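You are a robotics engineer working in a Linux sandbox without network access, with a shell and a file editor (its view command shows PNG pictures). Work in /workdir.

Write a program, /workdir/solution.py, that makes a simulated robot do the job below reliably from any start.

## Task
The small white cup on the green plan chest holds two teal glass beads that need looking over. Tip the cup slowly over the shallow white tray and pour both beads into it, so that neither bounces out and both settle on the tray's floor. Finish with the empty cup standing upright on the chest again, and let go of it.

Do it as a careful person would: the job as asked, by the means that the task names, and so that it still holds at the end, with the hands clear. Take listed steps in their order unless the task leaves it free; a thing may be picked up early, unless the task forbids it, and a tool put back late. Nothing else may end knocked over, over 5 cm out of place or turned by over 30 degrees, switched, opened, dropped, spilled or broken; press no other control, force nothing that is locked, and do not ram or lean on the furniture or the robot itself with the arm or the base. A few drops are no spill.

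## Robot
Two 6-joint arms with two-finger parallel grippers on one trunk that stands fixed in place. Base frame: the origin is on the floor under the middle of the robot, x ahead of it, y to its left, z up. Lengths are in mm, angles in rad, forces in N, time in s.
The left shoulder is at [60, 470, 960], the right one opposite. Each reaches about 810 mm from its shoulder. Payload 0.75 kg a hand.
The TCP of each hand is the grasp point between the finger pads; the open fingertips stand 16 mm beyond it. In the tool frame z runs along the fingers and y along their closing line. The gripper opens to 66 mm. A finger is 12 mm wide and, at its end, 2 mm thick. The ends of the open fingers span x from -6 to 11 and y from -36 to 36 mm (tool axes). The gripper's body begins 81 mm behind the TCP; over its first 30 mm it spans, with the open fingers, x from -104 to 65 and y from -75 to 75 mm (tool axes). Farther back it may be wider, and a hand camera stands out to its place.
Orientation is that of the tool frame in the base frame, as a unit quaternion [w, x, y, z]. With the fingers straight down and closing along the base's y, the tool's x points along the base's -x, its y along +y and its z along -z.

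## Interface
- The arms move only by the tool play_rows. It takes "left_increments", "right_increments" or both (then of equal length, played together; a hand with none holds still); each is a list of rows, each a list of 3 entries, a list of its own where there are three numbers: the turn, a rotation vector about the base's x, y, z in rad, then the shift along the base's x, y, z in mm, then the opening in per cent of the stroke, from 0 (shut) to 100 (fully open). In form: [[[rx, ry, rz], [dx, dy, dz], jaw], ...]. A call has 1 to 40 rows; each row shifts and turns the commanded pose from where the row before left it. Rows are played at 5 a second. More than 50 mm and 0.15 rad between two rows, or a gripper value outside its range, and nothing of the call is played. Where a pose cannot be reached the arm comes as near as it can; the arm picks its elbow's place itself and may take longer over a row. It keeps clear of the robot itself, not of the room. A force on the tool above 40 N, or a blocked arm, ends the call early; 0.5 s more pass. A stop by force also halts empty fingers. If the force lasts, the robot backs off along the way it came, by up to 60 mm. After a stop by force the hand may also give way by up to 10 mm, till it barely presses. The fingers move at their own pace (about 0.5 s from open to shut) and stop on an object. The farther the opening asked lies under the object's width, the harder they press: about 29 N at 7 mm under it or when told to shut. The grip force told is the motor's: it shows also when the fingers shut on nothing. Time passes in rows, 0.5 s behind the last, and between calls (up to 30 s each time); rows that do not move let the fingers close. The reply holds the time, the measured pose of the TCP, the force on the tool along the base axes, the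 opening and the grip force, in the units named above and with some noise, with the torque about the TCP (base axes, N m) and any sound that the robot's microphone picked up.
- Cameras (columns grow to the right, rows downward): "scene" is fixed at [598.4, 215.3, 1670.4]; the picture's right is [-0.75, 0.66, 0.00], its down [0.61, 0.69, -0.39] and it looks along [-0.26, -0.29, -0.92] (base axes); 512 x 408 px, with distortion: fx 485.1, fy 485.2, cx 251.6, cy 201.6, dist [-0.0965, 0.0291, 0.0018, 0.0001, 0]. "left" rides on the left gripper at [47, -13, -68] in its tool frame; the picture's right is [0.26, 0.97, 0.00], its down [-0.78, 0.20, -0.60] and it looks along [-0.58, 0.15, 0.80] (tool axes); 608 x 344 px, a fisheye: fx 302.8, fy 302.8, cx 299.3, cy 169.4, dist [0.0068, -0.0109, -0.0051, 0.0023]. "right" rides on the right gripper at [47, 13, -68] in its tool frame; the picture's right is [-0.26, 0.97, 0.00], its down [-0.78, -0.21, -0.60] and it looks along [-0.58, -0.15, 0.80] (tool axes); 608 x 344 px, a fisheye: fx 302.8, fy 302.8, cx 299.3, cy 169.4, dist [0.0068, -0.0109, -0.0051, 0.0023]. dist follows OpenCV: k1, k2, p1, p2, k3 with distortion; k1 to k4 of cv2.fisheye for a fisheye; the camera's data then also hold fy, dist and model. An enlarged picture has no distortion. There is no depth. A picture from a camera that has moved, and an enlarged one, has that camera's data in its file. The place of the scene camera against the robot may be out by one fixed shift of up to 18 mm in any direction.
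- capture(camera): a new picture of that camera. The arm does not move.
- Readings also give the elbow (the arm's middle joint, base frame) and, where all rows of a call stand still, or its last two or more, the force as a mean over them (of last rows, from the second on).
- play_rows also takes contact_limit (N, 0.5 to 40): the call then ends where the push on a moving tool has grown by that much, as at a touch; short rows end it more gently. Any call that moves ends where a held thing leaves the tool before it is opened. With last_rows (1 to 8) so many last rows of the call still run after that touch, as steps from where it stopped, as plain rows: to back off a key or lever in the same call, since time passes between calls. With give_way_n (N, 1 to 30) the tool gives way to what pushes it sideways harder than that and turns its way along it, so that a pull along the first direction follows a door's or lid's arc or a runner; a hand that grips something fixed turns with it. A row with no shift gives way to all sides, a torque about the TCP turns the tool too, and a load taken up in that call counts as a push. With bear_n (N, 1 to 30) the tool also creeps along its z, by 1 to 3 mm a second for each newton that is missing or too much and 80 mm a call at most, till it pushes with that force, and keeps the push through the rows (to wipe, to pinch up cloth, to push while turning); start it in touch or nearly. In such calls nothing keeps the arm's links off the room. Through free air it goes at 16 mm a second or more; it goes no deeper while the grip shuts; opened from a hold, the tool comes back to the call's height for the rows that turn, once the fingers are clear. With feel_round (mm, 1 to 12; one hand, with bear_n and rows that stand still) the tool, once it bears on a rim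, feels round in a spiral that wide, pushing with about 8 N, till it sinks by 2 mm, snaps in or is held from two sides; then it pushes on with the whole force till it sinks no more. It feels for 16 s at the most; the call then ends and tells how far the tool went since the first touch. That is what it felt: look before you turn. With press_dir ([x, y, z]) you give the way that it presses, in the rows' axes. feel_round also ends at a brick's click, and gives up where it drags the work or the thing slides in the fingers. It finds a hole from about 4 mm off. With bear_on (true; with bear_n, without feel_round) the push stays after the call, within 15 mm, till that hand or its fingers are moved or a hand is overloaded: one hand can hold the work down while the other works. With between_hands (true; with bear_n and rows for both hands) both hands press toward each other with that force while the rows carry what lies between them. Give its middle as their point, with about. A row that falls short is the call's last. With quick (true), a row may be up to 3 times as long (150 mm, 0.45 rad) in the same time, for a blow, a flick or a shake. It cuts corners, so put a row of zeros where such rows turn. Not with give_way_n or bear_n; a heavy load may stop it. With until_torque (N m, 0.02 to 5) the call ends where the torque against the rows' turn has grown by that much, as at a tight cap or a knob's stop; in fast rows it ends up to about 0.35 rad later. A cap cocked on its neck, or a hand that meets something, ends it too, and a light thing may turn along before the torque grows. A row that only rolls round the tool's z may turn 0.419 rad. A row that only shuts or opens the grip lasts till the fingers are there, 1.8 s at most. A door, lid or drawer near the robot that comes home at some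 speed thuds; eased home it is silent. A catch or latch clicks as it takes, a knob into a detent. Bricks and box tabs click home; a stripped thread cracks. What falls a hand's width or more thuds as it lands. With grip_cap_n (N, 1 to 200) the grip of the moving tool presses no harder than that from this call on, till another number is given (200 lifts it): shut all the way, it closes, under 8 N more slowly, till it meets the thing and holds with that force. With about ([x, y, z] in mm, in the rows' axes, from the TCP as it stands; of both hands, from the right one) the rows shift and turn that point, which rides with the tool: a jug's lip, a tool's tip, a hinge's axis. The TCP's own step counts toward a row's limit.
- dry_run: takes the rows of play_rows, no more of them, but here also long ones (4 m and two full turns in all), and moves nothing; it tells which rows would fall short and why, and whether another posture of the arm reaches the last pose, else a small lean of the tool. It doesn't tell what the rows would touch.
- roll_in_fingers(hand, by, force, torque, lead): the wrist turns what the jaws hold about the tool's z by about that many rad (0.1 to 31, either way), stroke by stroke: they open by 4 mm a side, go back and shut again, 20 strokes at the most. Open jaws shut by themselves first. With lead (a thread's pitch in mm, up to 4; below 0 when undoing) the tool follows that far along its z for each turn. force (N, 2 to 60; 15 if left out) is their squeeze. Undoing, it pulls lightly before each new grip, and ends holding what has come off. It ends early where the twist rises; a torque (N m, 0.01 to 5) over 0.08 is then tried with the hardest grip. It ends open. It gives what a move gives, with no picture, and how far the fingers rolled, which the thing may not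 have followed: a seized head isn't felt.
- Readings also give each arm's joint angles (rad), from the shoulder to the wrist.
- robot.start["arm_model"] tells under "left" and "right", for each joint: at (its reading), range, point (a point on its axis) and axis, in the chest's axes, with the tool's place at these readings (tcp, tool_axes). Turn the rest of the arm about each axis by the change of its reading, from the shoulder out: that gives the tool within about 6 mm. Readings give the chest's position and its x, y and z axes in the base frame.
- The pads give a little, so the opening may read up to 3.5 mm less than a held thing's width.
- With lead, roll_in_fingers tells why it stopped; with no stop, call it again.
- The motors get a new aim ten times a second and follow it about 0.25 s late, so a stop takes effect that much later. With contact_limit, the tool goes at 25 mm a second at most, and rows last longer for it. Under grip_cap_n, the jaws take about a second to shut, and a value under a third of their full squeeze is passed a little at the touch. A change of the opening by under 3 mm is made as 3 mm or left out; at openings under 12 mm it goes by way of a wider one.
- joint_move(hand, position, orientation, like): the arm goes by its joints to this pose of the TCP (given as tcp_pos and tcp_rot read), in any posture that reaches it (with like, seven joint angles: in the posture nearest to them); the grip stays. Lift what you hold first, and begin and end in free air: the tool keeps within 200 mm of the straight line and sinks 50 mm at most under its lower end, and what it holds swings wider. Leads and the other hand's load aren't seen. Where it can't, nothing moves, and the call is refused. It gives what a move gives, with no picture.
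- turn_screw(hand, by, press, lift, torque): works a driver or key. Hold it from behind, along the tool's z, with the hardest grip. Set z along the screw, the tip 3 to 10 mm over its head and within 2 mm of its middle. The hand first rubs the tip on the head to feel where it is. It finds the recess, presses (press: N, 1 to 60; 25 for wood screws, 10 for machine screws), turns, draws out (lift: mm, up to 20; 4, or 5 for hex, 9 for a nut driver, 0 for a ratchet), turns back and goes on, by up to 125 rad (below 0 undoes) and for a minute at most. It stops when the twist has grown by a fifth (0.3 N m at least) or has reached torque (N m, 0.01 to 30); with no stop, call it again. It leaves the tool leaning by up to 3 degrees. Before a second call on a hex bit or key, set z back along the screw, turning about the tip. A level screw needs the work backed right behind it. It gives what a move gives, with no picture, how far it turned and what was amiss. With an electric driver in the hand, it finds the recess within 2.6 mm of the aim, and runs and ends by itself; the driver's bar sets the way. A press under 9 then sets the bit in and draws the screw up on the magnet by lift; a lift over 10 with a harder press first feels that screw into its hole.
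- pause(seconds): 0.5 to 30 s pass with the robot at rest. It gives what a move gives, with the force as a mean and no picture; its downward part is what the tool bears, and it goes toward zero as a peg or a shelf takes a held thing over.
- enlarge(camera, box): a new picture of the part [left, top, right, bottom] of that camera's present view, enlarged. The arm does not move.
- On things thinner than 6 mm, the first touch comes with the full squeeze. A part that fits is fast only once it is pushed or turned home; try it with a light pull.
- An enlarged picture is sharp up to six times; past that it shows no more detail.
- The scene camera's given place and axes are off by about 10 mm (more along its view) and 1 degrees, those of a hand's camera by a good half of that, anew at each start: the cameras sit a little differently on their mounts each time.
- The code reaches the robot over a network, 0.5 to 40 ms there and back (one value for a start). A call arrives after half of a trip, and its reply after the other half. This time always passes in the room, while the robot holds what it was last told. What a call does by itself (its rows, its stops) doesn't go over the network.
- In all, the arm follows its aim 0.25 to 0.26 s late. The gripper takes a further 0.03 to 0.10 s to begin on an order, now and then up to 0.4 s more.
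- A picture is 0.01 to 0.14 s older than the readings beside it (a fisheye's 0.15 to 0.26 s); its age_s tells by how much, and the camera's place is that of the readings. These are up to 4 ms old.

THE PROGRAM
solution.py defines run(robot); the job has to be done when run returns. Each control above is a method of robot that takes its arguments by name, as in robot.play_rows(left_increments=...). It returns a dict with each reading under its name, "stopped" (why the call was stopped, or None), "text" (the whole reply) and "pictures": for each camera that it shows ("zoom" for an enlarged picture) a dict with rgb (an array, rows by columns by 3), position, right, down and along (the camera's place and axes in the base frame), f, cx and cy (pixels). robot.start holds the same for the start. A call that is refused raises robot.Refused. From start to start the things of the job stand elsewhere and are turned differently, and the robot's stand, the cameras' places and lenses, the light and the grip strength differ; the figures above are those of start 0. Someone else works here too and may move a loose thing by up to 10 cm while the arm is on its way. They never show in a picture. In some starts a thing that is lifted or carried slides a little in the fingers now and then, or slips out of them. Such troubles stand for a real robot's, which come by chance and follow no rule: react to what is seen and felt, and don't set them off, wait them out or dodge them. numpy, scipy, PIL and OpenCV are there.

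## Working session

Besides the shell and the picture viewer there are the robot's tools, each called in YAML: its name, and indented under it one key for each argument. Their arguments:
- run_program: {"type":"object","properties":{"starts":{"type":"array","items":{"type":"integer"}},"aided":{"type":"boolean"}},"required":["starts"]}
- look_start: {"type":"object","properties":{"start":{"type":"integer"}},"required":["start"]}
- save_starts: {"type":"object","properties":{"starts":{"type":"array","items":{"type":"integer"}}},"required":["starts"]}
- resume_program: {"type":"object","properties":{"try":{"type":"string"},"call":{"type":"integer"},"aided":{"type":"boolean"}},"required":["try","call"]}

Start 0 reads:
clock: 0.0
left_tcp_pos: [269.5, 108.3, 1081.8]
left_tcp_rot: [-0.003, 0.0, 1.0, 0.005]
left_force: [-0.3, 0.9, -1.1]
left_wrist_torque: [0.02, 0.03, -0.04]
left_gripper_width: 66.0
left_finger_force: 0.1
left_joint angles: [1.045, 0.22, 0.0, 1.213, 0.0, 1.723, 1.044]
left_elbow: [121.9, 363.2, 1240.1]
right_tcp_pos: [259.7, -130.1, 1105.4]
right_tcp_rot: [-0.001, 0.0, 1.0, -0.004]
right_force: [0.3, -0.5, -0.9]
right_wrist_torque: [0.0, -0.03, 0.0]
right_gripper_width: 66.0
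right_finger_force: 0.1
right_joint angles: [1.04, 0.141, 0.0, 1.239, -0.002, 1.77, 1.04]
right_elbow: [111.1, -382.0, 1248.9]
chest position: [-0.0, 0.1, 959.9]
chest axes: [[1.0, 0.0, 0.0], [0.0, 1.0, 0.0], [0.0, 0.0, 1.0]]
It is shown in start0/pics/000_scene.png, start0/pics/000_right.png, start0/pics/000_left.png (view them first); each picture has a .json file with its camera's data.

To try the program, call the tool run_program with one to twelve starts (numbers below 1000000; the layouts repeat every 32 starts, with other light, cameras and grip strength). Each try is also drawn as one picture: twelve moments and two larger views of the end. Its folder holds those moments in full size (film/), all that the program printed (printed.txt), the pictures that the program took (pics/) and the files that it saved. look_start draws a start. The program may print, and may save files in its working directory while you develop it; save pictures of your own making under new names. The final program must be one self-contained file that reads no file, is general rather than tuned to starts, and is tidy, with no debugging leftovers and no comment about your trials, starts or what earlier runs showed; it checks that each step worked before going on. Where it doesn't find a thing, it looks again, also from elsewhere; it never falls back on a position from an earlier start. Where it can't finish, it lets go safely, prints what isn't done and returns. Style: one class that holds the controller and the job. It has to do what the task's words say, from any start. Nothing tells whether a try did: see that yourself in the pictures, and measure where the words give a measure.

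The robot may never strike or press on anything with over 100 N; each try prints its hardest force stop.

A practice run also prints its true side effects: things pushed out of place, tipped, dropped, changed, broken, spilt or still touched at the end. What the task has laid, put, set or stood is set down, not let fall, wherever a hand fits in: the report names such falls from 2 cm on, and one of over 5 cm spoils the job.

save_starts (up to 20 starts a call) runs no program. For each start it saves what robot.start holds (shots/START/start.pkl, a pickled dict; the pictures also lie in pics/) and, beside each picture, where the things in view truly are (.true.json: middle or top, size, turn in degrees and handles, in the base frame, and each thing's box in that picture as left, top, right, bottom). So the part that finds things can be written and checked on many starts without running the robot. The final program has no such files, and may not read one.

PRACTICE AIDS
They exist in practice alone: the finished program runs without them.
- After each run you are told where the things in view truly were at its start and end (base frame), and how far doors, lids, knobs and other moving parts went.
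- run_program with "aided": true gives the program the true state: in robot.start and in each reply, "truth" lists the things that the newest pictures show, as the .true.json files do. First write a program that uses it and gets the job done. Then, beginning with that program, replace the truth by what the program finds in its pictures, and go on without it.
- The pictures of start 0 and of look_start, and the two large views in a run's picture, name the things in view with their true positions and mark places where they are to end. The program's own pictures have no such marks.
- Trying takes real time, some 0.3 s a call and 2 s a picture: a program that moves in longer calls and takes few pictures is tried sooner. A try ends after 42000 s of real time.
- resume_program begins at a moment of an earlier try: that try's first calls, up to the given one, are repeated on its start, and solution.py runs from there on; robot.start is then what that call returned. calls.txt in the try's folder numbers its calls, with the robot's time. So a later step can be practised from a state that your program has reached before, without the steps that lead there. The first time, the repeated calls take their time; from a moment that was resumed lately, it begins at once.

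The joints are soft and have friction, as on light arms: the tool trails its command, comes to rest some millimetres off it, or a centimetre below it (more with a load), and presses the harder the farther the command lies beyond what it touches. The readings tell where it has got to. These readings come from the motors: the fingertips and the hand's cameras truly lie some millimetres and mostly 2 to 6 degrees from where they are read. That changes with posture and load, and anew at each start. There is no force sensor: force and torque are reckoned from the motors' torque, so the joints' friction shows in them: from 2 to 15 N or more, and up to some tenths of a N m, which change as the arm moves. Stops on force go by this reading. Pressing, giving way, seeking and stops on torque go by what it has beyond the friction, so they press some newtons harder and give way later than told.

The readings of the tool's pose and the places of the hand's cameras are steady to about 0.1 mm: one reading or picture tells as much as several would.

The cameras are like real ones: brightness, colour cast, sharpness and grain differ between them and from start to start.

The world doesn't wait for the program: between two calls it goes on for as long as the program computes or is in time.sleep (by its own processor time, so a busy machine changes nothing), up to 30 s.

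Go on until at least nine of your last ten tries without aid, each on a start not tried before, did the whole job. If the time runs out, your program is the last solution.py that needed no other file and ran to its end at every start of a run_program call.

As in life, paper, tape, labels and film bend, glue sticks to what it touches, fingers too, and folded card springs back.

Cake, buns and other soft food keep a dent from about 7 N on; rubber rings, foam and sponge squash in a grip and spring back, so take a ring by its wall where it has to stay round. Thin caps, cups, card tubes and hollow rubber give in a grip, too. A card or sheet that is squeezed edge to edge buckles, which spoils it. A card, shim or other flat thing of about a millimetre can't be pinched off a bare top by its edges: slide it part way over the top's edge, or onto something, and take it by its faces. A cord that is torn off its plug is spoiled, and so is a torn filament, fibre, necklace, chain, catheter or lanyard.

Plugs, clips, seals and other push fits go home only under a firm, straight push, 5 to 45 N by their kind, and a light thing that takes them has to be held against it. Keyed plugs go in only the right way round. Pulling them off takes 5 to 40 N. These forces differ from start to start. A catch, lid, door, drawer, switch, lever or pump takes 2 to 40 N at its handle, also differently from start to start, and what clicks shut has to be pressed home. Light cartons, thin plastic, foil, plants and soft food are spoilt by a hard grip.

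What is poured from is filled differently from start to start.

```bash
cd /workdir; ls -laR . | head -50; cat start0/pics/*.json; nproc; python3 -V
```

```text
.:
total 16
drwxr-xr-x  4 agent agent 4096 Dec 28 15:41 .
drwxr-xr-x 22 root  root  4096 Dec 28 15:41 ..
drwxr-xr-x  2 agent agent 4096 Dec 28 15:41 pics
drwxr-xr-x  3 agent agent 4096 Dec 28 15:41 start0

./pics:
total 8
drwxr-xr-x 2 agent agent 4096 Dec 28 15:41 .
drwxr-xr-x 4 agent agent 4096 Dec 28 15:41 ..

./start0:
total 12
drwxr-xr-x 3 agent agent 4096 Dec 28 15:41 .
drwxr-xr-x 4 agent agent 4096 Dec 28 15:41 ..
drwxr-xr-x 2 agent agent 4096 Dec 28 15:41 pics

./start0/pics:
total 860
drwxr-xr-x 2 agent agent   4096 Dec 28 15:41 .
drwxr-xr-x 3 agent agent   4096 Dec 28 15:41 ..
-rw-r--r-- 1 agent agent    271 Jan  1  1970 000_left.json
-rw-r--r-- 1 agent agent 299501 Jan  1  1970 000_left.png
-rw-r--r-- 1 agent agent    274 Jan  1  1970 000_right.json
-rw-r--r-- 1 agent agent 246725 Jan  1  1970 000_right.png
-rw-r--r-- 1 agent agent    271 Jan  1  1970 000_scene.json
-rw-r--r-- 1 agent agent 303741 Jan  1  1970 000_scene.png
{"position": [222.2, 94.9, 1149.1], "right": [-0.2553, 0.9668, 0.0111], "down": [0.7793, 0.199, 0.5943], "along": [0.5723, 0.1604, -0.8042], "f": 302.8, "cx": 299.3, "cy": 169.4, "fy": 302.8, "dist": [0.0068, -0.0109, -0.0051, 0.0023], "model": "fisheye", "age_s": 0.186}{"position": [211.1, -116.8, 1173.4], "right": [0.2557, 0.9667, -0.01], "down": [0.7775, -0.1995, 0.5964], "along": [0.5745, -0.1603, -0.8026], "f": 302.8, "cx": 299.3, "cy": 169.4, "fy": 302.8, "dist": [0.0068, -0.0109, -0.0051, 0.0023], "model": "fisheye", "age_s": 0.179}{"position": [598.4, 215.3, 1670.4], "right": [-0.7509, 0.6604, 0.0], "down": [0.6077, 0.691, -0.3916], "along": [-0.2586, -0.294, -0.9202], "f":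 485.1, "cx": 251.6, "cy": 201.6, "fy": 485.2, "dist": [-0.0965, 0.0291, 0.0018, 0.0001, 0], "model": "radial", "age_s": 0.07}2
Python 3.13.15
```

View /workdir/start0/pics/000_scene.png

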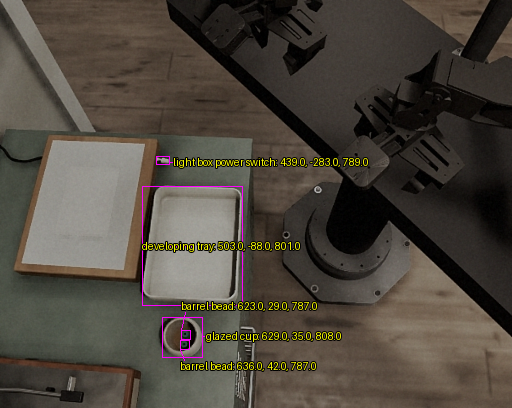

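View /workdir/start0/pics/000_right.png

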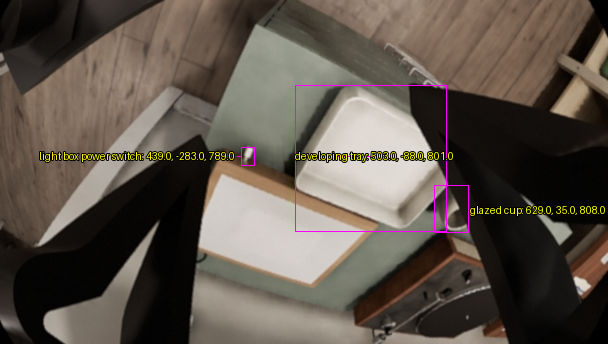

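View /workdir/start0/pics/000_left.png

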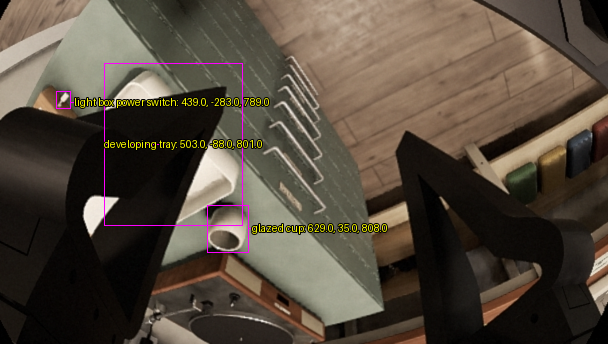

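save_starts:
  starts: [0,1,2,3,4,5,6,7,8,9,10,11,12,13,14,15,16,17,18,19]

```text
shots/0: start.pkl, pics/000_scene.true.json, pics/000_right.true.json, pics/000_left.true.json
shots/1: start.pkl, pics/000_scene.true.json, pics/000_right.true.json, pics/000_left.true.json
shots/2: start.pkl, pics/000_scene.true.json, pics/000_right.true.json, pics/000_left.true.json
shots/3: start.pkl, pics/000_scene.true.json, pics/000_right.true.json, pics/000_left.true.json
shots/4: start.pkl, pics/000_scene.true.json, pics/000_right.true.json, pics/000_left.true.json
shots/5: start.pkl, pics/000_scene.true.json, pics/000_right.true.json, pics/000_left.true.json
shots/6: start.pkl, pics/000_scene.true.json, pics/000_right.true.json, pics/000_left.true.json
shots/7: start.pkl, pics/000_scene.true.json, pics/000_right.true.json, pics/000_left.true.json
shots/8: start.pkl, pics/000_scene.true.json, pics/000_right.true.json, pics/000_left.true.json
shots/9: start.pkl, pics/000_scene.true.json, pics/000_right.true.json, pics/000_left.true.json
shots/10: start.pkl, pics/000_scene.true.json, pics/000_right.true.json, pics/000_left.true.json
shots/11: start.pkl, pics/000_scene.true.json, pics/000_right.true.json, pics/000_left.true.json
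shots/12: start.pkl, pics/000_scene.true.json, pics/000_right.true.json, pics/000_left.true.json
shots/13: start.pkl, pics/000_scene.true.json, pics/000_right.true.json, pics/000_left.true.json
shots/14: start.pkl, pics/000_scene.true.json, pics/000_right.true.json, pics/000_left.true.json
shots/15: start.pkl, pics/000_scene.true.json, pics/000_right.true.json, pics/000_left.true.json
shots/16: start.pkl, pics/000_scene.true.json, pics/000_right.true.json, pics/000_left.true.json
shots/17: start.pkl, pics/000_scene.true.json, pics/000_right.true.json, pics/000_left.true.json
shots/18: start.pkl, pics/000_scene.true.json, pics/000_right.true.json, pics/000_left.true.json
shots/19: start.pkl, pics/000_scene.true.json, pics/000_right.true.json, pics/000_left.true.json
```

look_start:
  start: 1

```text
clock: 0.0
left_tcp_pos: [304.3, 741.2, 1071.9]
left_tcp_rot: [-0.012, 0.0, 1.0, -0.013]
left_force: [0.1, -1.3, -1.4]
left_wrist_torque: [0.03, -0.04, -0.01]
left_gripper_width: 66.0
left_finger_force: 0.0
left_joint angles: [-0.838, 0.044, 0.0, 1.48, -0.002, 1.655, -0.838]
left_elbow: [109.0, 524.1, 1257.3]
right_tcp_pos: [272.8, -99.2, 1105.1]
right_tcp_rot: [-0.003, 0.0, 1.0, -0.004]
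right_force: [-0.3, -1.2, -1.3]
right_wrist_torque: [0.06, -0.02, 0.01]
right_gripper_width: 66.0
right_finger_force: 0.0
right_joint angles: [1.049, 0.274, 0.0, 1.054, 0.002, 1.824, 1.047]
right_elbow: [129.2, -349.9, 1232.8]
chest position: [0.1, 0.0, 960.0]
chest axes: [[1.0, -0.0002, 0.0], [0.0002, 1.0, 0.0], [0.0, 0.0, 1.0]]
pictures: runs/002_start1/pics/000_scene.png, runs/002_start1/pics/000_right.png, runs/002_start1/pics/000_left.png
```

save_starts:
  starts: [20,21,22,23,24,25,26,27,28,29,30,31]

```text
shots/20: start.pkl, pics/000_scene.true.json, pics/000_right.true.json, pics/000_left.true.json
shots/21: start.pkl, pics/000_scene.true.json, pics/000_right.true.json, pics/000_left.true.json
shots/22: start.pkl, pics/000_scene.true.json, pics/000_right.true.json, pics/000_left.true.json
shots/23: start.pkl, pics/000_scene.true.json, pics/000_right.true.json, pics/000_left.true.json
shots/24: start.pkl, pics/000_scene.true.json, pics/000_right.true.json, pics/000_left.true.json
shots/25: start.pkl, pics/000_scene.true.json, pics/000_right.true.json, pics/000_left.true.json
shots/26: start.pkl, pics/000_scene.true.json, pics/000_right.true.json, pics/000_left.true.json
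shots/27: start.pkl, pics/000_scene.true.json, pics/000_right.true.json, pics/000_left.true.json
shots/28: start.pkl, pics/000_scene.true.json, pics/000_right.true.json, pics/000_left.true.json
shots/29: start.pkl, pics/000_scene.true.json, pics/000_right.true.json, pics/000_left.true.json
shots/30: start.pkl, pics/000_scene.true.json, pics/000_right.true.json, pics/000_left.true.json
shots/31: start.pkl, pics/000_scene.true.json, pics/000_right.true.json, pics/000_left.true.json
```

```bash
cd /workdir; ls shots/0 shots/0/pics; cat shots/0/pics/*scene.true.json; echo; cat shots/1/pics/*scene.true.json; python3 -c "
import pickle
d=pickle.load(open('shots/0/start.pkl','rb'))
for k,v in d.items():
    if k=='pictures':
        for c,p in v.items(): print(c,{a:(b if a!='rgb' else b.shape) for a,b in p.items()})
    else: print(k,repr(v))
"; pip list 2>/dev/null
```

```text
shots/0:
pics
start.pkl

shots/0/pics:
000_left.json
000_left.png
000_left.true.json
000_right.json
000_right.png
000_right.true.json
000_scene.json
000_scene.png
000_scene.true.json
{"time_s": 0.0, "things": [{"name": "glazed cup", "centre": [629.0, 35.0, 808.0], "size": [67.0, 67.0, 64.0], "yaw": 45.0, "tilt": 0, "foot_top_z": [776.0, 840.0], "box": [162, 317, 202, 357]}, {"name": "developing tray", "centre": [503.0, -88.0, 801.0], "size": [220.0, 170.0, 50.0], "yaw": -134.0, "tilt": 0, "foot_top_z": [776.0, 826.0], "box": [142, 186, 242, 305]}, {"name": "barrel bead", "centre": [636.0, 42.0, 787.0], "size": [16.0, 16.0, 11.0], "yaw": 45.0, "tilt": 0, "foot_top_z": [782.0, 793.0], "box": [180, 340, 189, 349]}, {"name": "barrel bead", "centre": [623.0, 29.0, 787.0], "size": [16.0, 16.0, 11.0], "yaw": 45.0, "tilt": 0, "foot_top_z": [782.0, 793.0], "box": [181, 330, 190, 339]}, {"name": "light box power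 switch", "centre": [439.0, -283.0, 789.0], "handles": [[432.0, -276.0, 785.0]], "moves": "turns", "axis": [0.71, 0.71, 0.0], "pivot": [445.0, -290.0, 794.0], "now": -0.0, "shut_open": [0.0, 50.0], "box": [156, 156, 169, 164]}]}
{"time_s": 0.0, "things": [{"name": "glazed cup", "centre": [629.0, 106.0, 808.0], "size": [67.0, 67.0, 64.0], "yaw": 45.0, "tilt": 0, "foot_top_z": [776.0, 840.0], "box": [162, 274, 189, 303]}, {"name": "developing tray", "centre": [491.0, -5.0, 801.0], "size": [220.0, 170.0, 50.0], "yaw": -127.0, "tilt": 0, "foot_top_z": [776.0, 826.0], "box": [91, 199, 188, 288]}, {"name": "barrel bead", "centre": [623.0, 100.0, 787.0], "size": [16.0, 16.0, 11.0], "yaw": 45.0, "tilt": 0, "foot_top_z": [782.0, 793.0], "box": [172, 286, 178, 293]}, {"name": "light box power switch", "centre": [439.0, -213.0, 789.0], "handles": [[432.0, -206.0, 785.0]], "moves": "turns", "axis": [0.71, 0.71, 0.0], "pivot": [445.0, -219.0, 794.0], "now": -0.0, "shut_open": [0.0, 50.0], "box": [67, 224, 76, 230]}]}stopped None
text 'clock: 0.0\nleft_tcp_pos: [269.5, 108.3, 1081.8]\nleft_tcp_rot: [-0.003, 0.0, 1.0, 0.005]\nleft_force: [-0.3, 0.9, -1.1]\nleft_wrist_torque: [0.02, 0.03, -0.04]\nleft_gripper_width: 66.0\nleft_finger_force: 0.1\nleft_joint angles: [1.045, 0.22, 0.0, 1.213, 0.0, 1.723, 1.044]\nleft_elbow: [121.9, 363.2, 1240.1]\nright_tcp_pos: [259.7, -130.1, 1105.4]\nright_tcp_rot: [-0.001, 0.0, 1.0, -0.004]\nright_force: [0.3, -0.5, -0.9]\nright_wrist_torque: [0.0, -0.03, 0.0]\nright_gripper_width: 66.0\nright_finger_force: 0.1\nright_joint angles: [1.04, 0.141, 0.0, 1.239, -0.002, 1.77, 1.04]\nright_elbow: [111.1, -382.0, 1248.9]\nchest position: [-0.0, 0.1, 959.9]\nchest axes: [[1.0, 0.0, 0.0], [0.0, 1.0, 0.0], [0.0, 0.0, 1.0]]'
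clock 0.0
left_tcp_pos [269.5, 108.3, 1081.8]
left_tcp_rot [-0.003, 0.0, 1.0, 0.005]
left_force [-0.3, 0.9, -1.1]
left_wrist_torque [0.02, 0.03, -0.04]
left_gripper_width 66.0
left_finger_force 0.1
left_joint angles [1.045, 0.22, 0.0, 1.213, 0.0, 1.723, 1.044]
left_elbow [121.9, 363.2, 1240.1]
right_tcp_pos [259.7, -130.1, 1105.4]
right_tcp_rot [-0.001, 0.0, 1.0, -0.004]
right_force [0.3, -0.5, -0.9]
right_wrist_torque [0.0, -0.03, 0.0]
right_gripper_width 66.0
right_finger_force 0.1
right_joint angles [1.04, 0.141, 0.0, 1.239, -0.002, 1.77, 1.04]
right_elbow [111.1, -382.0, 1248.9]
chest position [-0.0, 0.1, 959.9]
chest axes [[1.0, 0.0, 0.0], [0.0, 1.0, 0.0], [0.0, 0.0, 1.0]]
scene {'position': array([ 598.4,  215.3, 1670.4]), 'right': array([-0.7509,  0.6604,  0.    ]), 'down': array([ 0.6077,  0.691 , -0.3916]), 'along': array([-0.2586, -0.294 , -0.9202]), 'f': 485.1, 'cx': 251.6, 'cy': 201.6, 'fy': 485.2, 'dist': array([-0.0965,  0.0291,  0.0018,  0.0001,  0.    ]), 'model': 'radial', 'age_s': 0.07, 'rgb': (408, 512, 3)}
right {'position': array([ 211.1, -116.8, 1173.4]), 'right': array([ 0.2557,  0.9667, -0.01  ]), 'down': array([ 0.7775, -0.1995,  0.5964]), 'along': array([ 0.5745, -0.1603, -0.8026]), 'f': 302.8, 'cx': 299.3, 'cy': 169.4, 'fy': 302.8, 'dist': array([ 0.0068, -0.0109, -0.0051,  0.0023]), 'model': 'fisheye', 'age_s': 0.179, 'rgb': (344, 608, 3)}
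left {'position': array([ 222.2,   94.9, 1149.1]), 'right': array([-0.2553,  0.9668,  0.0111]), 'down': array([0.7793, 0.199 , 0.5943]), 'along': array([ 0.5723,  0.1604, -0.8042]), 'f': 302.8, 'cx': 299.3, 'cy': 169.4, 'fy': 302.8, 'dist': array([ 0.0068, -0.0109, -0.0051,  0.0023]), 'model': 'fisheye', 'age_s': 0.186, 'rgb': (344, 608, 3)}
arm_model {'left': {'at': [1.04563, 0.21904, 0.0, 1.21231, 0.0, 1.72247, 1.04406], 'range': [[-3.05433, 3.05433], [-1.81514, 1.22173], [0.0, 0.0], [0.03491, 3.10669], [-3.05433, 3.05433], [-1.8326, 2.19911], [-3.05433, 3.05433]], 'point': [[60.0, 470.0, -48.0], [60.0, 470.0, 0.0], [60.0, 470.0, 0.0], [121.8, 363.3, 279.9], [221.1, 191.9, 307.7], [270.8, 106.2, 321.6], [270.1, 107.3, 216.9]], 'axis': [[0.0, 0.0, -1.0], [0.8652, 0.5014, 0.0], [0.0, 0.0, 0.0], [0.8652, 0.5014, 0.0], [-0.4965, 0.8568, -0.139], [0.8652, 0.5014, 0.0001], [0.006, -0.0106, 0.9999]], 'slides': [False, False, False, False, False, False, False], 'tcp': [269.6, 108.4, 121.9], 'tool_axes': [[-1.0, 0.0008, 0.0053], [0.0009, 0.9999, 0.0106], [-0.0053, 0.0106, -0.9999]]}, 'right': {'at': [1.04109, 0.14224, 0.0, 1.23831, -0.00192, 1.77011, 1.03969], 'range': [[-3.05433, 3.05433], [-1.81514, 1.22173], [0.0, 0.0], [0.03491, 3.10669], [-3.05433, 3.05433], [-1.8326, 2.19911], [-3.05433, 3.05433]], 'point': [[60.0, -470.0, -48.1], [60.0, -470.0, 0.0], [60.0, -470.0, 0.0], [111.3, -382.4, 288.5], [210.5, -213.0, 326.3], [260.1, -128.2, 345.3], [259.8, -129.2, 240.5]], 'axis': [[0.0, 0.0, 1.0], [-0.8629, 0.5053, 0.0], [0.0, 0.0, 0.0], [-0.8629, 0.5053, 0.0], [0.4962, 0.8474, 0.1891], [-0.8627, 0.5057, -0.0019], [-0.0029, -0.0088, -1.0]], 'slides': [False, False, False, False, False, False, False], 'tcp': [259.6, -130.0, 145.5], 'tool_axes': [[-1.0, -0.0001, 0.0021], [-0.0001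, 1.0, -0.0088], [-0.0021, -0.0088, -1.0]]}}
```

```bash
cd /workdir; mkdir -p dev; cat > dev/ls.py <<'E'
import json,pickle,numpy as np
from PIL import Image
ims=[]
for s in range(32):
    d=pickle.load(open(f'shots/{s}/start.pkl','rb'))
    T={}
    for c in ['scene','left','right']:
        for t in json.load(open(f'shots/{s}/pics/000_{c}.true.json'))['things']:
            T.setdefault(t['name'],{})[tuple(t['centre'])]=t
    cup=list(T.get('glazed cup',{}).values()); tr=list(T.get('developing tray',{}).values())
    p=d['pictures']['scene']
    print(s,'cup',[(c['centre'],c['size'],c['yaw']) for c in cup],'tray',[(c['centre'],c['size'],c['yaw']) for c in tr],[k for k in T if k not in('glazed cup','developing tray','barrel bead','light box power switch')],len(T.get('barrel bead',{})))
    print('    L',d['left_tcp_pos'],'R',d['right_tcp_pos'],'cam',p['position'],p['along'],p['f'],p['rgb'].shape, list(T.get('light box power switch',{})))
    ims.append(p['rgb'])
for k in range(4):
    W=Image.new('RGB',(512*4,408*2))
    for i in range(8):
        W.paste(Image.fromarray(ims[k*8+i]),(512*(i%4),408*(i//4)))
    W.save(f'dev/scenes{k}.png')
E
python3 dev/ls.py
```

```text
0 cup [([629.0, 35.0, 808.0], [67.0, 67.0, 64.0], 45.0)] tray [([503.0, -88.0, 801.0], [220.0, 170.0, 50.0], -134.0)] [] 2
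    L [269.5, 108.3, 1081.8] R [259.7, -130.1, 1105.4] cam [ 598.4  215.3 1670.4] [-0.2586 -0.294  -0.9202] 485.1 (408, 512, 3) [(439.0, -283.0, 789.0)]
1 cup [([629.0, 106.0, 808.0], [67.0, 67.0, 64.0], 45.0)] tray [([491.0, -5.0, 801.0], [220.0, 170.0, 50.0], -127.0)] [] 1
    L [304.3, 741.2, 1071.9] R [272.8, -99.2, 1105.1] cam [1093.2  304.5 2024.7] [-0.5163  0.0021 -0.8564] 502.7 (408, 512, 3) [(439.0, -213.0, 789.0)]
2 cup [([629.0, 106.0, 808.0], [67.0, 67.0, 64.0], 45.0)] tray [([456.0, -57.0, 801.0], [220.0, 170.0, 50.0], -135.0)] [] 2
    L [316.2, 729.7, 1070.0] R [271.3, -101.6, 1081.6] cam [ 900.9  179.5 1730.3] [-0.4919  0.0904 -0.866 ] 397.2 (408, 512, 3) [(439.0, -213.0, 789.0)]
3 cup [([629.0, 106.0, 808.0], [67.0, 67.0, 64.0], 45.0)] tray [([497.0, -2.0, 801.0], [220.0, 170.0, 50.0], 49.0)] [] 2
    L [314.4, 162.4, 1081.6] R [269.9, -106.5, 1082.1] cam [ 521.   244.1 1695.7] [-0.1097 -0.2994 -0.9478] 502.7 (408, 512, 3) [(439.0, -213.0, 789.0)]
4 cup [([665.0, 141.0, 808.0], [67.0, 67.0, 64.0], 45.0)] tray [([499.0, 1.0, 801.0], [220.0, 170.0, 50.0], 36.0)] [] 2
    L [307.9, 176.3, 1081.9] R [282.4, -66.4, 1080.7] cam [ 874.6  292.7 1566.2] [-0.5598 -0.3016 -0.7718] 393.6 (408, 512, 3) [(474.0, -177.0, 789.0)]
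5 cup [([629.0, 106.0, 808.0], [67.0, 67.0, 64.0], 45.0)] tray [([495.0, -7.0, 801.0], [220.0, 170.0, 50.0], 47.0)] ['tracing sheet'] 1
    L [298.4, 190.8, 1138.8] R [271.4, -103.3, 1081.7] cam [ 839.1  473.6 1430.4] [-0.575  -0.5338 -0.62  ] 420.3 (408, 512, 3) [(439.0, -213.0, 789.0)]
6 cup [([629.0, 106.0, 808.0], [67.0, 67.0, 64.0], 45.0)] tray [([491.0, 3.0, 801.0], [220.0, 170.0, 50.0], -134.0)] [] 2
    L [348.8, 231.8, 1082.2] R [283.1, -63.0, 1081.5] cam [ 527.1  277.2 1686.8] [-0.1195 -0.3399 -0.9329] 502.7 (408, 512, 3) [(439.0, -213.0, 789.0)]
7 cup [([629.0, 106.0, 808.0], [67.0, 67.0, 64.0], 45.0)] tray [([441.0, -55.0, 801.0], [220.0, 170.0, 50.0], -127.0)] [] 2
    L [317.9, 156.9, 1081.4] R [266.5, -115.0, 1081.5] cam [ 449.   258.5 1702.8] [-0.0435 -0.3397 -0.9395] 502.7 (408, 512, 3) [(439.0, -213.0, 789.0)]
8 cup [([629.0, 106.0, 808.0], [67.0, 67.0, 64.0], 45.0)] tray [([498.0, -4.0, 801.0], [220.0, 170.0, 50.0], 47.0)] [] 1
    L [304.0, 741.1, 1069.3] R [267.0, -113.2, 1102.5] cam [ 863.5  564.  1691.4] [-0.5937 -0.2627 -0.7606] 381.8 (408, 512, 3) [(439.0, -213.0, 789.0)]
9 cup [([629.0, 106.0, 808.0], [67.0, 67.0, 64.0], 45.0)] tray [([503.0, -20.0, 801.0], [220.0, 170.0, 50.0], 43.0)] ['tracing sheet'] 2
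    L [352.5, 225.3, 1082.8] R [281.4, -70.6, 1081.5] cam [ 657.1  -74.4 1676.1] [-0.2724  0.2197 -0.9368] 502.7 (408, 512, 3) [(439.0, -213.0, 789.0)]
10 cup [([629.0, 106.0, 808.0], [67.0, 67.0, 64.0], 45.0)] tray [([478.0, -16.0, 801.0], [220.0, 170.0, 50.0], -135.0)] ['tracing sheet'] 1
    L [307.0, 739.3, 1092.8] R [271.1, -102.9, 1082.6] cam [ 843.3  485.1 1734.9] [-0.5608 -0.1732 -0.8096] 374.4 (408, 512, 3) [(439.0, -213.0, 789.0)]
11 cup [([629.0, 106.0, 808.0], [67.0, 67.0, 64.0], 45.0)] tray [([474.0, -31.0, 801.0], [220.0, 170.0, 50.0], -135.0)] [] 0
    L [310.5, 735.6, 1070.8] R [277.0, -86.9, 1082.2] cam [-246.8  857.7 1926. ] [ 0.5162 -0.4704 -0.7157] 502.7 (408, 512, 3) [(439.0, -213.0, 789.0)]
12 cup [([665.0, 141.0, 808.0], [67.0, 67.0, 64.0], 45.0)] tray [([482.0, 1.0, 801.0], [220.0, 170.0, 50.0], 49.0)] [] 1
    L [295.4, 196.1, 1129.3] R [281.9, -69.6, 1081.9] cam [ 934.8  334.8 1498.3] [-0.6468 -0.3287 -0.6881] 396.9 (408, 512, 3) [(474.0, -177.0, 789.0)]
13 cup [([629.0, 106.0, 808.0], [67.0, 67.0, 64.0], 45.0)] tray [([493.0, 11.0, 801.0], [220.0, 170.0, 50.0], 40.0)] ['tracing sheet'] 2
    L [349.3, 230.3, 1082.2] R [269.8, -106.4, 1081.9] cam [ 505.3  134.6 1726.8] [-0.1058 -0.1477 -0.9834] 502.7 (408, 512, 3) [(439.0, -213.0, 789.0)]
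14 cup [([629.0, 106.0, 808.0], [67.0, 67.0, 64.0], 45.0)] tray [([450.0, -39.0, 801.0], [220.0, 170.0, 50.0], -131.0)] ['tracing sheet'] 2
    L [262.5, 123.9, 1123.3] R [274.7, -92.1, 1081.3] cam [ 687.2   34.4 1689.1] [-0.2497 -0.0553 -0.9667] 502.7 (408, 512, 3) [(439.0, -213.0, 789.0)]
15 cup [([629.0, 106.0, 808.0], [67.0, 67.0, 64.0], 45.0)] tray [([443.0, -55.0, 801.0], [220.0, 170.0, 50.0], -127.0)] [] 2
    L [309.9, 172.5, 1118.7] R [276.6, -88.3, 1081.6] cam [ 671.4  -43.5 1694.2] [-0.3246  0.0717 -0.9431] 502.7 (408, 512, 3) [(439.0, -213.0, 789.0)]
16 cup [([629.0, 106.0, 808.0], [67.0, 67.0, 64.0], 45.0)] tray [([465.0, -49.0, 801.0], [220.0, 170.0, 50.0], 42.0)] ['tracing sheet'] 0
    L [246.8, 663.0, 1111.8] R [274.4, -93.6, 1081.5] cam [ 917.8  539.8 1578.6] [-0.6773 -0.2812 -0.6799] 379.6 (408, 512, 3) [(439.0, -213.0, 789.0)]
17 cup [([629.0, 106.0, 808.0], [67.0, 67.0, 64.0], 45.0)] tray [([494.0, 11.0, 801.0], [220.0, 170.0, 50.0], 50.0)] [] 1
    L [300.3, 744.5, 1070.6] R [281.2, -70.2, 1081.3] cam [ 908.3  343.9 1714.2] [-0.5644 -0.017  -0.8253] 393.7 (408, 512, 3) [(439.0, -213.0, 789.0)]
18 cup [([629.0, 106.0, 808.0], [67.0, 67.0, 64.0], 45.0)] tray [([456.0, -43.0, 801.0], [220.0, 170.0, 50.0], -141.0)] ['tracing sheet'] 2
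    L [311.3, 169.3, 1082.3] R [271.8, -101.9, 1082.0] cam [ 441.6  184.8 1720.6] [-0.0302 -0.2357 -0.9713] 502.7 (408, 512, 3) [(439.0, -213.0, 789.0)]
19 cup [([629.0, 106.0, 808.0], [67.0, 67.0, 64.0], 45.0)] tray [([467.0, -36.0, 801.0], [220.0, 170.0, 50.0], 40.0)] ['tracing sheet'] 1
    L [311.4, 734.4, 1067.0] R [270.0, -105.5, 1081.8] cam [ 913.2  339.  1714.4] [-0.5825 -0.0399 -0.8119] 385.7 (408, 512, 3) [(439.0, -213.0, 789.0)]
20 cup [([629.0, 106.0, 808.0], [67.0, 67.0, 64.0], 45.0)] tray [([471.0, -30.0, 801.0], [220.0, 170.0, 50.0], 51.0)] [] 0
    L [309.5, 736.5, 1067.9] R [264.6, -118.6, 1082.3] cam [ 912.6  607.3 1632. ] [-0.4698 -0.5883 -0.6582] 502.7 (408, 512, 3) [(439.0, -213.0, 789.0)]
21 cup [([629.0, 35.0, 808.0], [67.0, 67.0, 64.0], 45.0)] tray [([462.0, -96.0, 801.0], [220.0, 170.0, 50.0], 38.0)] ['tracing sheet', 'light box'] 0
    L [268.7, 109.7, 1081.7] R [301.2, -186.6, 1082.1] cam [ 521.3  497.3 1519.1] [-0.1151 -0.7206 -0.6838] 502.7 (408, 512, 3) [(439.0, -283.0, 789.0)]
22 cup [([629.0, 106.0, 808.0], [67.0, 67.0, 64.0], 45.0)] tray [([429.0, -47.0, 801.0], [220.0, 170.0, 50.0], -134.0)] [] 2
    L [259.9, 129.2, 1102.9] R [269.6, -107.2, 1081.8] cam [ 701.9  404.9 1582.7] [-0.3979 -0.486  -0.7781] 407.1 (408, 512, 3) [(439.0, -213.0, 789.0)]
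23 cup [([629.0, 106.0, 808.0], [67.0, 67.0, 64.0], 45.0)] tray [([477.0, -23.0, 801.0], [220.0, 170.0, 50.0], 41.0)] [] 1
    L [312.8, 167.3, 1082.6] R [279.7, -76.9, 1080.8] cam [ 584.3  534.4 1515.8] [-0.183  -0.6867 -0.7035] 489.7 (408, 512, 3) [(439.0, -213.0, 789.0)]
24 cup [([629.0, 106.0, 808.0], [67.0, 67.0, 64.0], 45.0)] tray [([501.0, -1.0, 801.0], [220.0, 170.0, 50.0], 40.0)] [] 2
    L [308.7, 174.4, 1082.2] R [278.1, -82.4, 1081.5] cam [ 540.7  238.9 1693.1] [-0.1354 -0.2941 -0.9461] 502.7 (408, 512, 3) [(439.0, -213.0, 789.0)]
25 cup [([629.0, 106.0, 808.0], [67.0, 67.0, 64.0], 45.0)] tray [([488.0, 10.0, 801.0], [220.0, 170.0, 50.0], -136.0)] [] 2
    L [305.6, 179.2, 1082.2] R [268.8, -109.6, 1126.1] cam [ 838.7  146.8 1596.9] [-0.5598 -0.1341 -0.8177] 411.5 (408, 512, 3) [(439.0, -213.0, 789.0)]
26 cup [([629.0, 106.0, 808.0], [67.0, 67.0, 64.0], 45.0)] tray [([478.0, -26.0, 801.0], [220.0, 170.0, 50.0], -144.0)] ['tracing sheet'] 0
    L [309.2, 736.9, 1070.1] R [279.0, -78.2, 1081.1] cam [ 985.8  596.3 1572. ] [-0.7125 -0.2875 -0.6401] 387.3 (408, 512, 3) [(439.0, -213.0, 789.0)]
27 cup [([629.0, 106.0, 808.0], [67.0, 67.0, 64.0], 45.0)] tray [([445.0, -56.0, 801.0], [220.0, 170.0, 50.0], -143.0)] [] 2
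    L [318.1, 157.1, 1082.3] R [280.7, -73.6, 1081.1] cam [ 655.5  -41.6 1699.9] [-0.2909  0.0673 -0.9544] 502.7 (408, 512, 3) [(439.0, -213.0, 789.0)]
28 cup [([629.0, 106.0, 808.0], [67.0, 67.0, 64.0], 45.0)] tray [([443.0, -50.0, 801.0], [220.0, 170.0, 50.0], -127.0)] [] 0
    L [313.8, 732.2, 1069.9] R [269.4, -108.1, 1112.8] cam [1238.8  503.1 1866.3] [-0.6962 -0.1565 -0.7006] 502.7 (408, 512, 3) [(439.0, -213.0, 789.0)]
29 cup [([629.0, 106.0, 808.0], [67.0, 67.0, 64.0], 45.0)] tray [([502.0, -6.0, 801.0], [220.0, 170.0, 50.0], 41.0)] ['tracing sheet'] 2
    L [313.1, 167.1, 1104.7] R [271.2, -101.8, 1081.9] cam [ 513.3  250.9 1693.3] [-0.0952 -0.3099 -0.946 ] 502.7 (408, 512, 3) [(439.0, -213.0, 789.0)]
30 cup [([629.0, 35.0, 808.0], [67.0, 67.0, 64.0], 45.0)] tray [([468.0, -102.0, 801.0], [220.0, 170.0, 50.0], -145.0)] [] 1
    L [273.8, 96.1, 1081.4] R [263.5, -120.4, 1081.8] cam [ 966.4  144.2 1468.4] [-0.71   -0.2501 -0.6583] 409.3 (408, 512, 3) [(439.0, -283.0, 789.0)]
31 cup [([629.0, 106.0, 808.0], [67.0, 67.0, 64.0], 45.0)] tray [([477.0, -19.0, 801.0], [220.0, 170.0, 50.0], 52.0)] [] 0
    L [307.5, 738.1, 1070.8] R [280.6, -75.2, 1114.3] cam [ 404.6 1030.7 1471.7] [ 0.0316 -0.9068 -0.4204] 502.7 (408, 512, 3) [(439.0, -213.0, 789.0)]
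```

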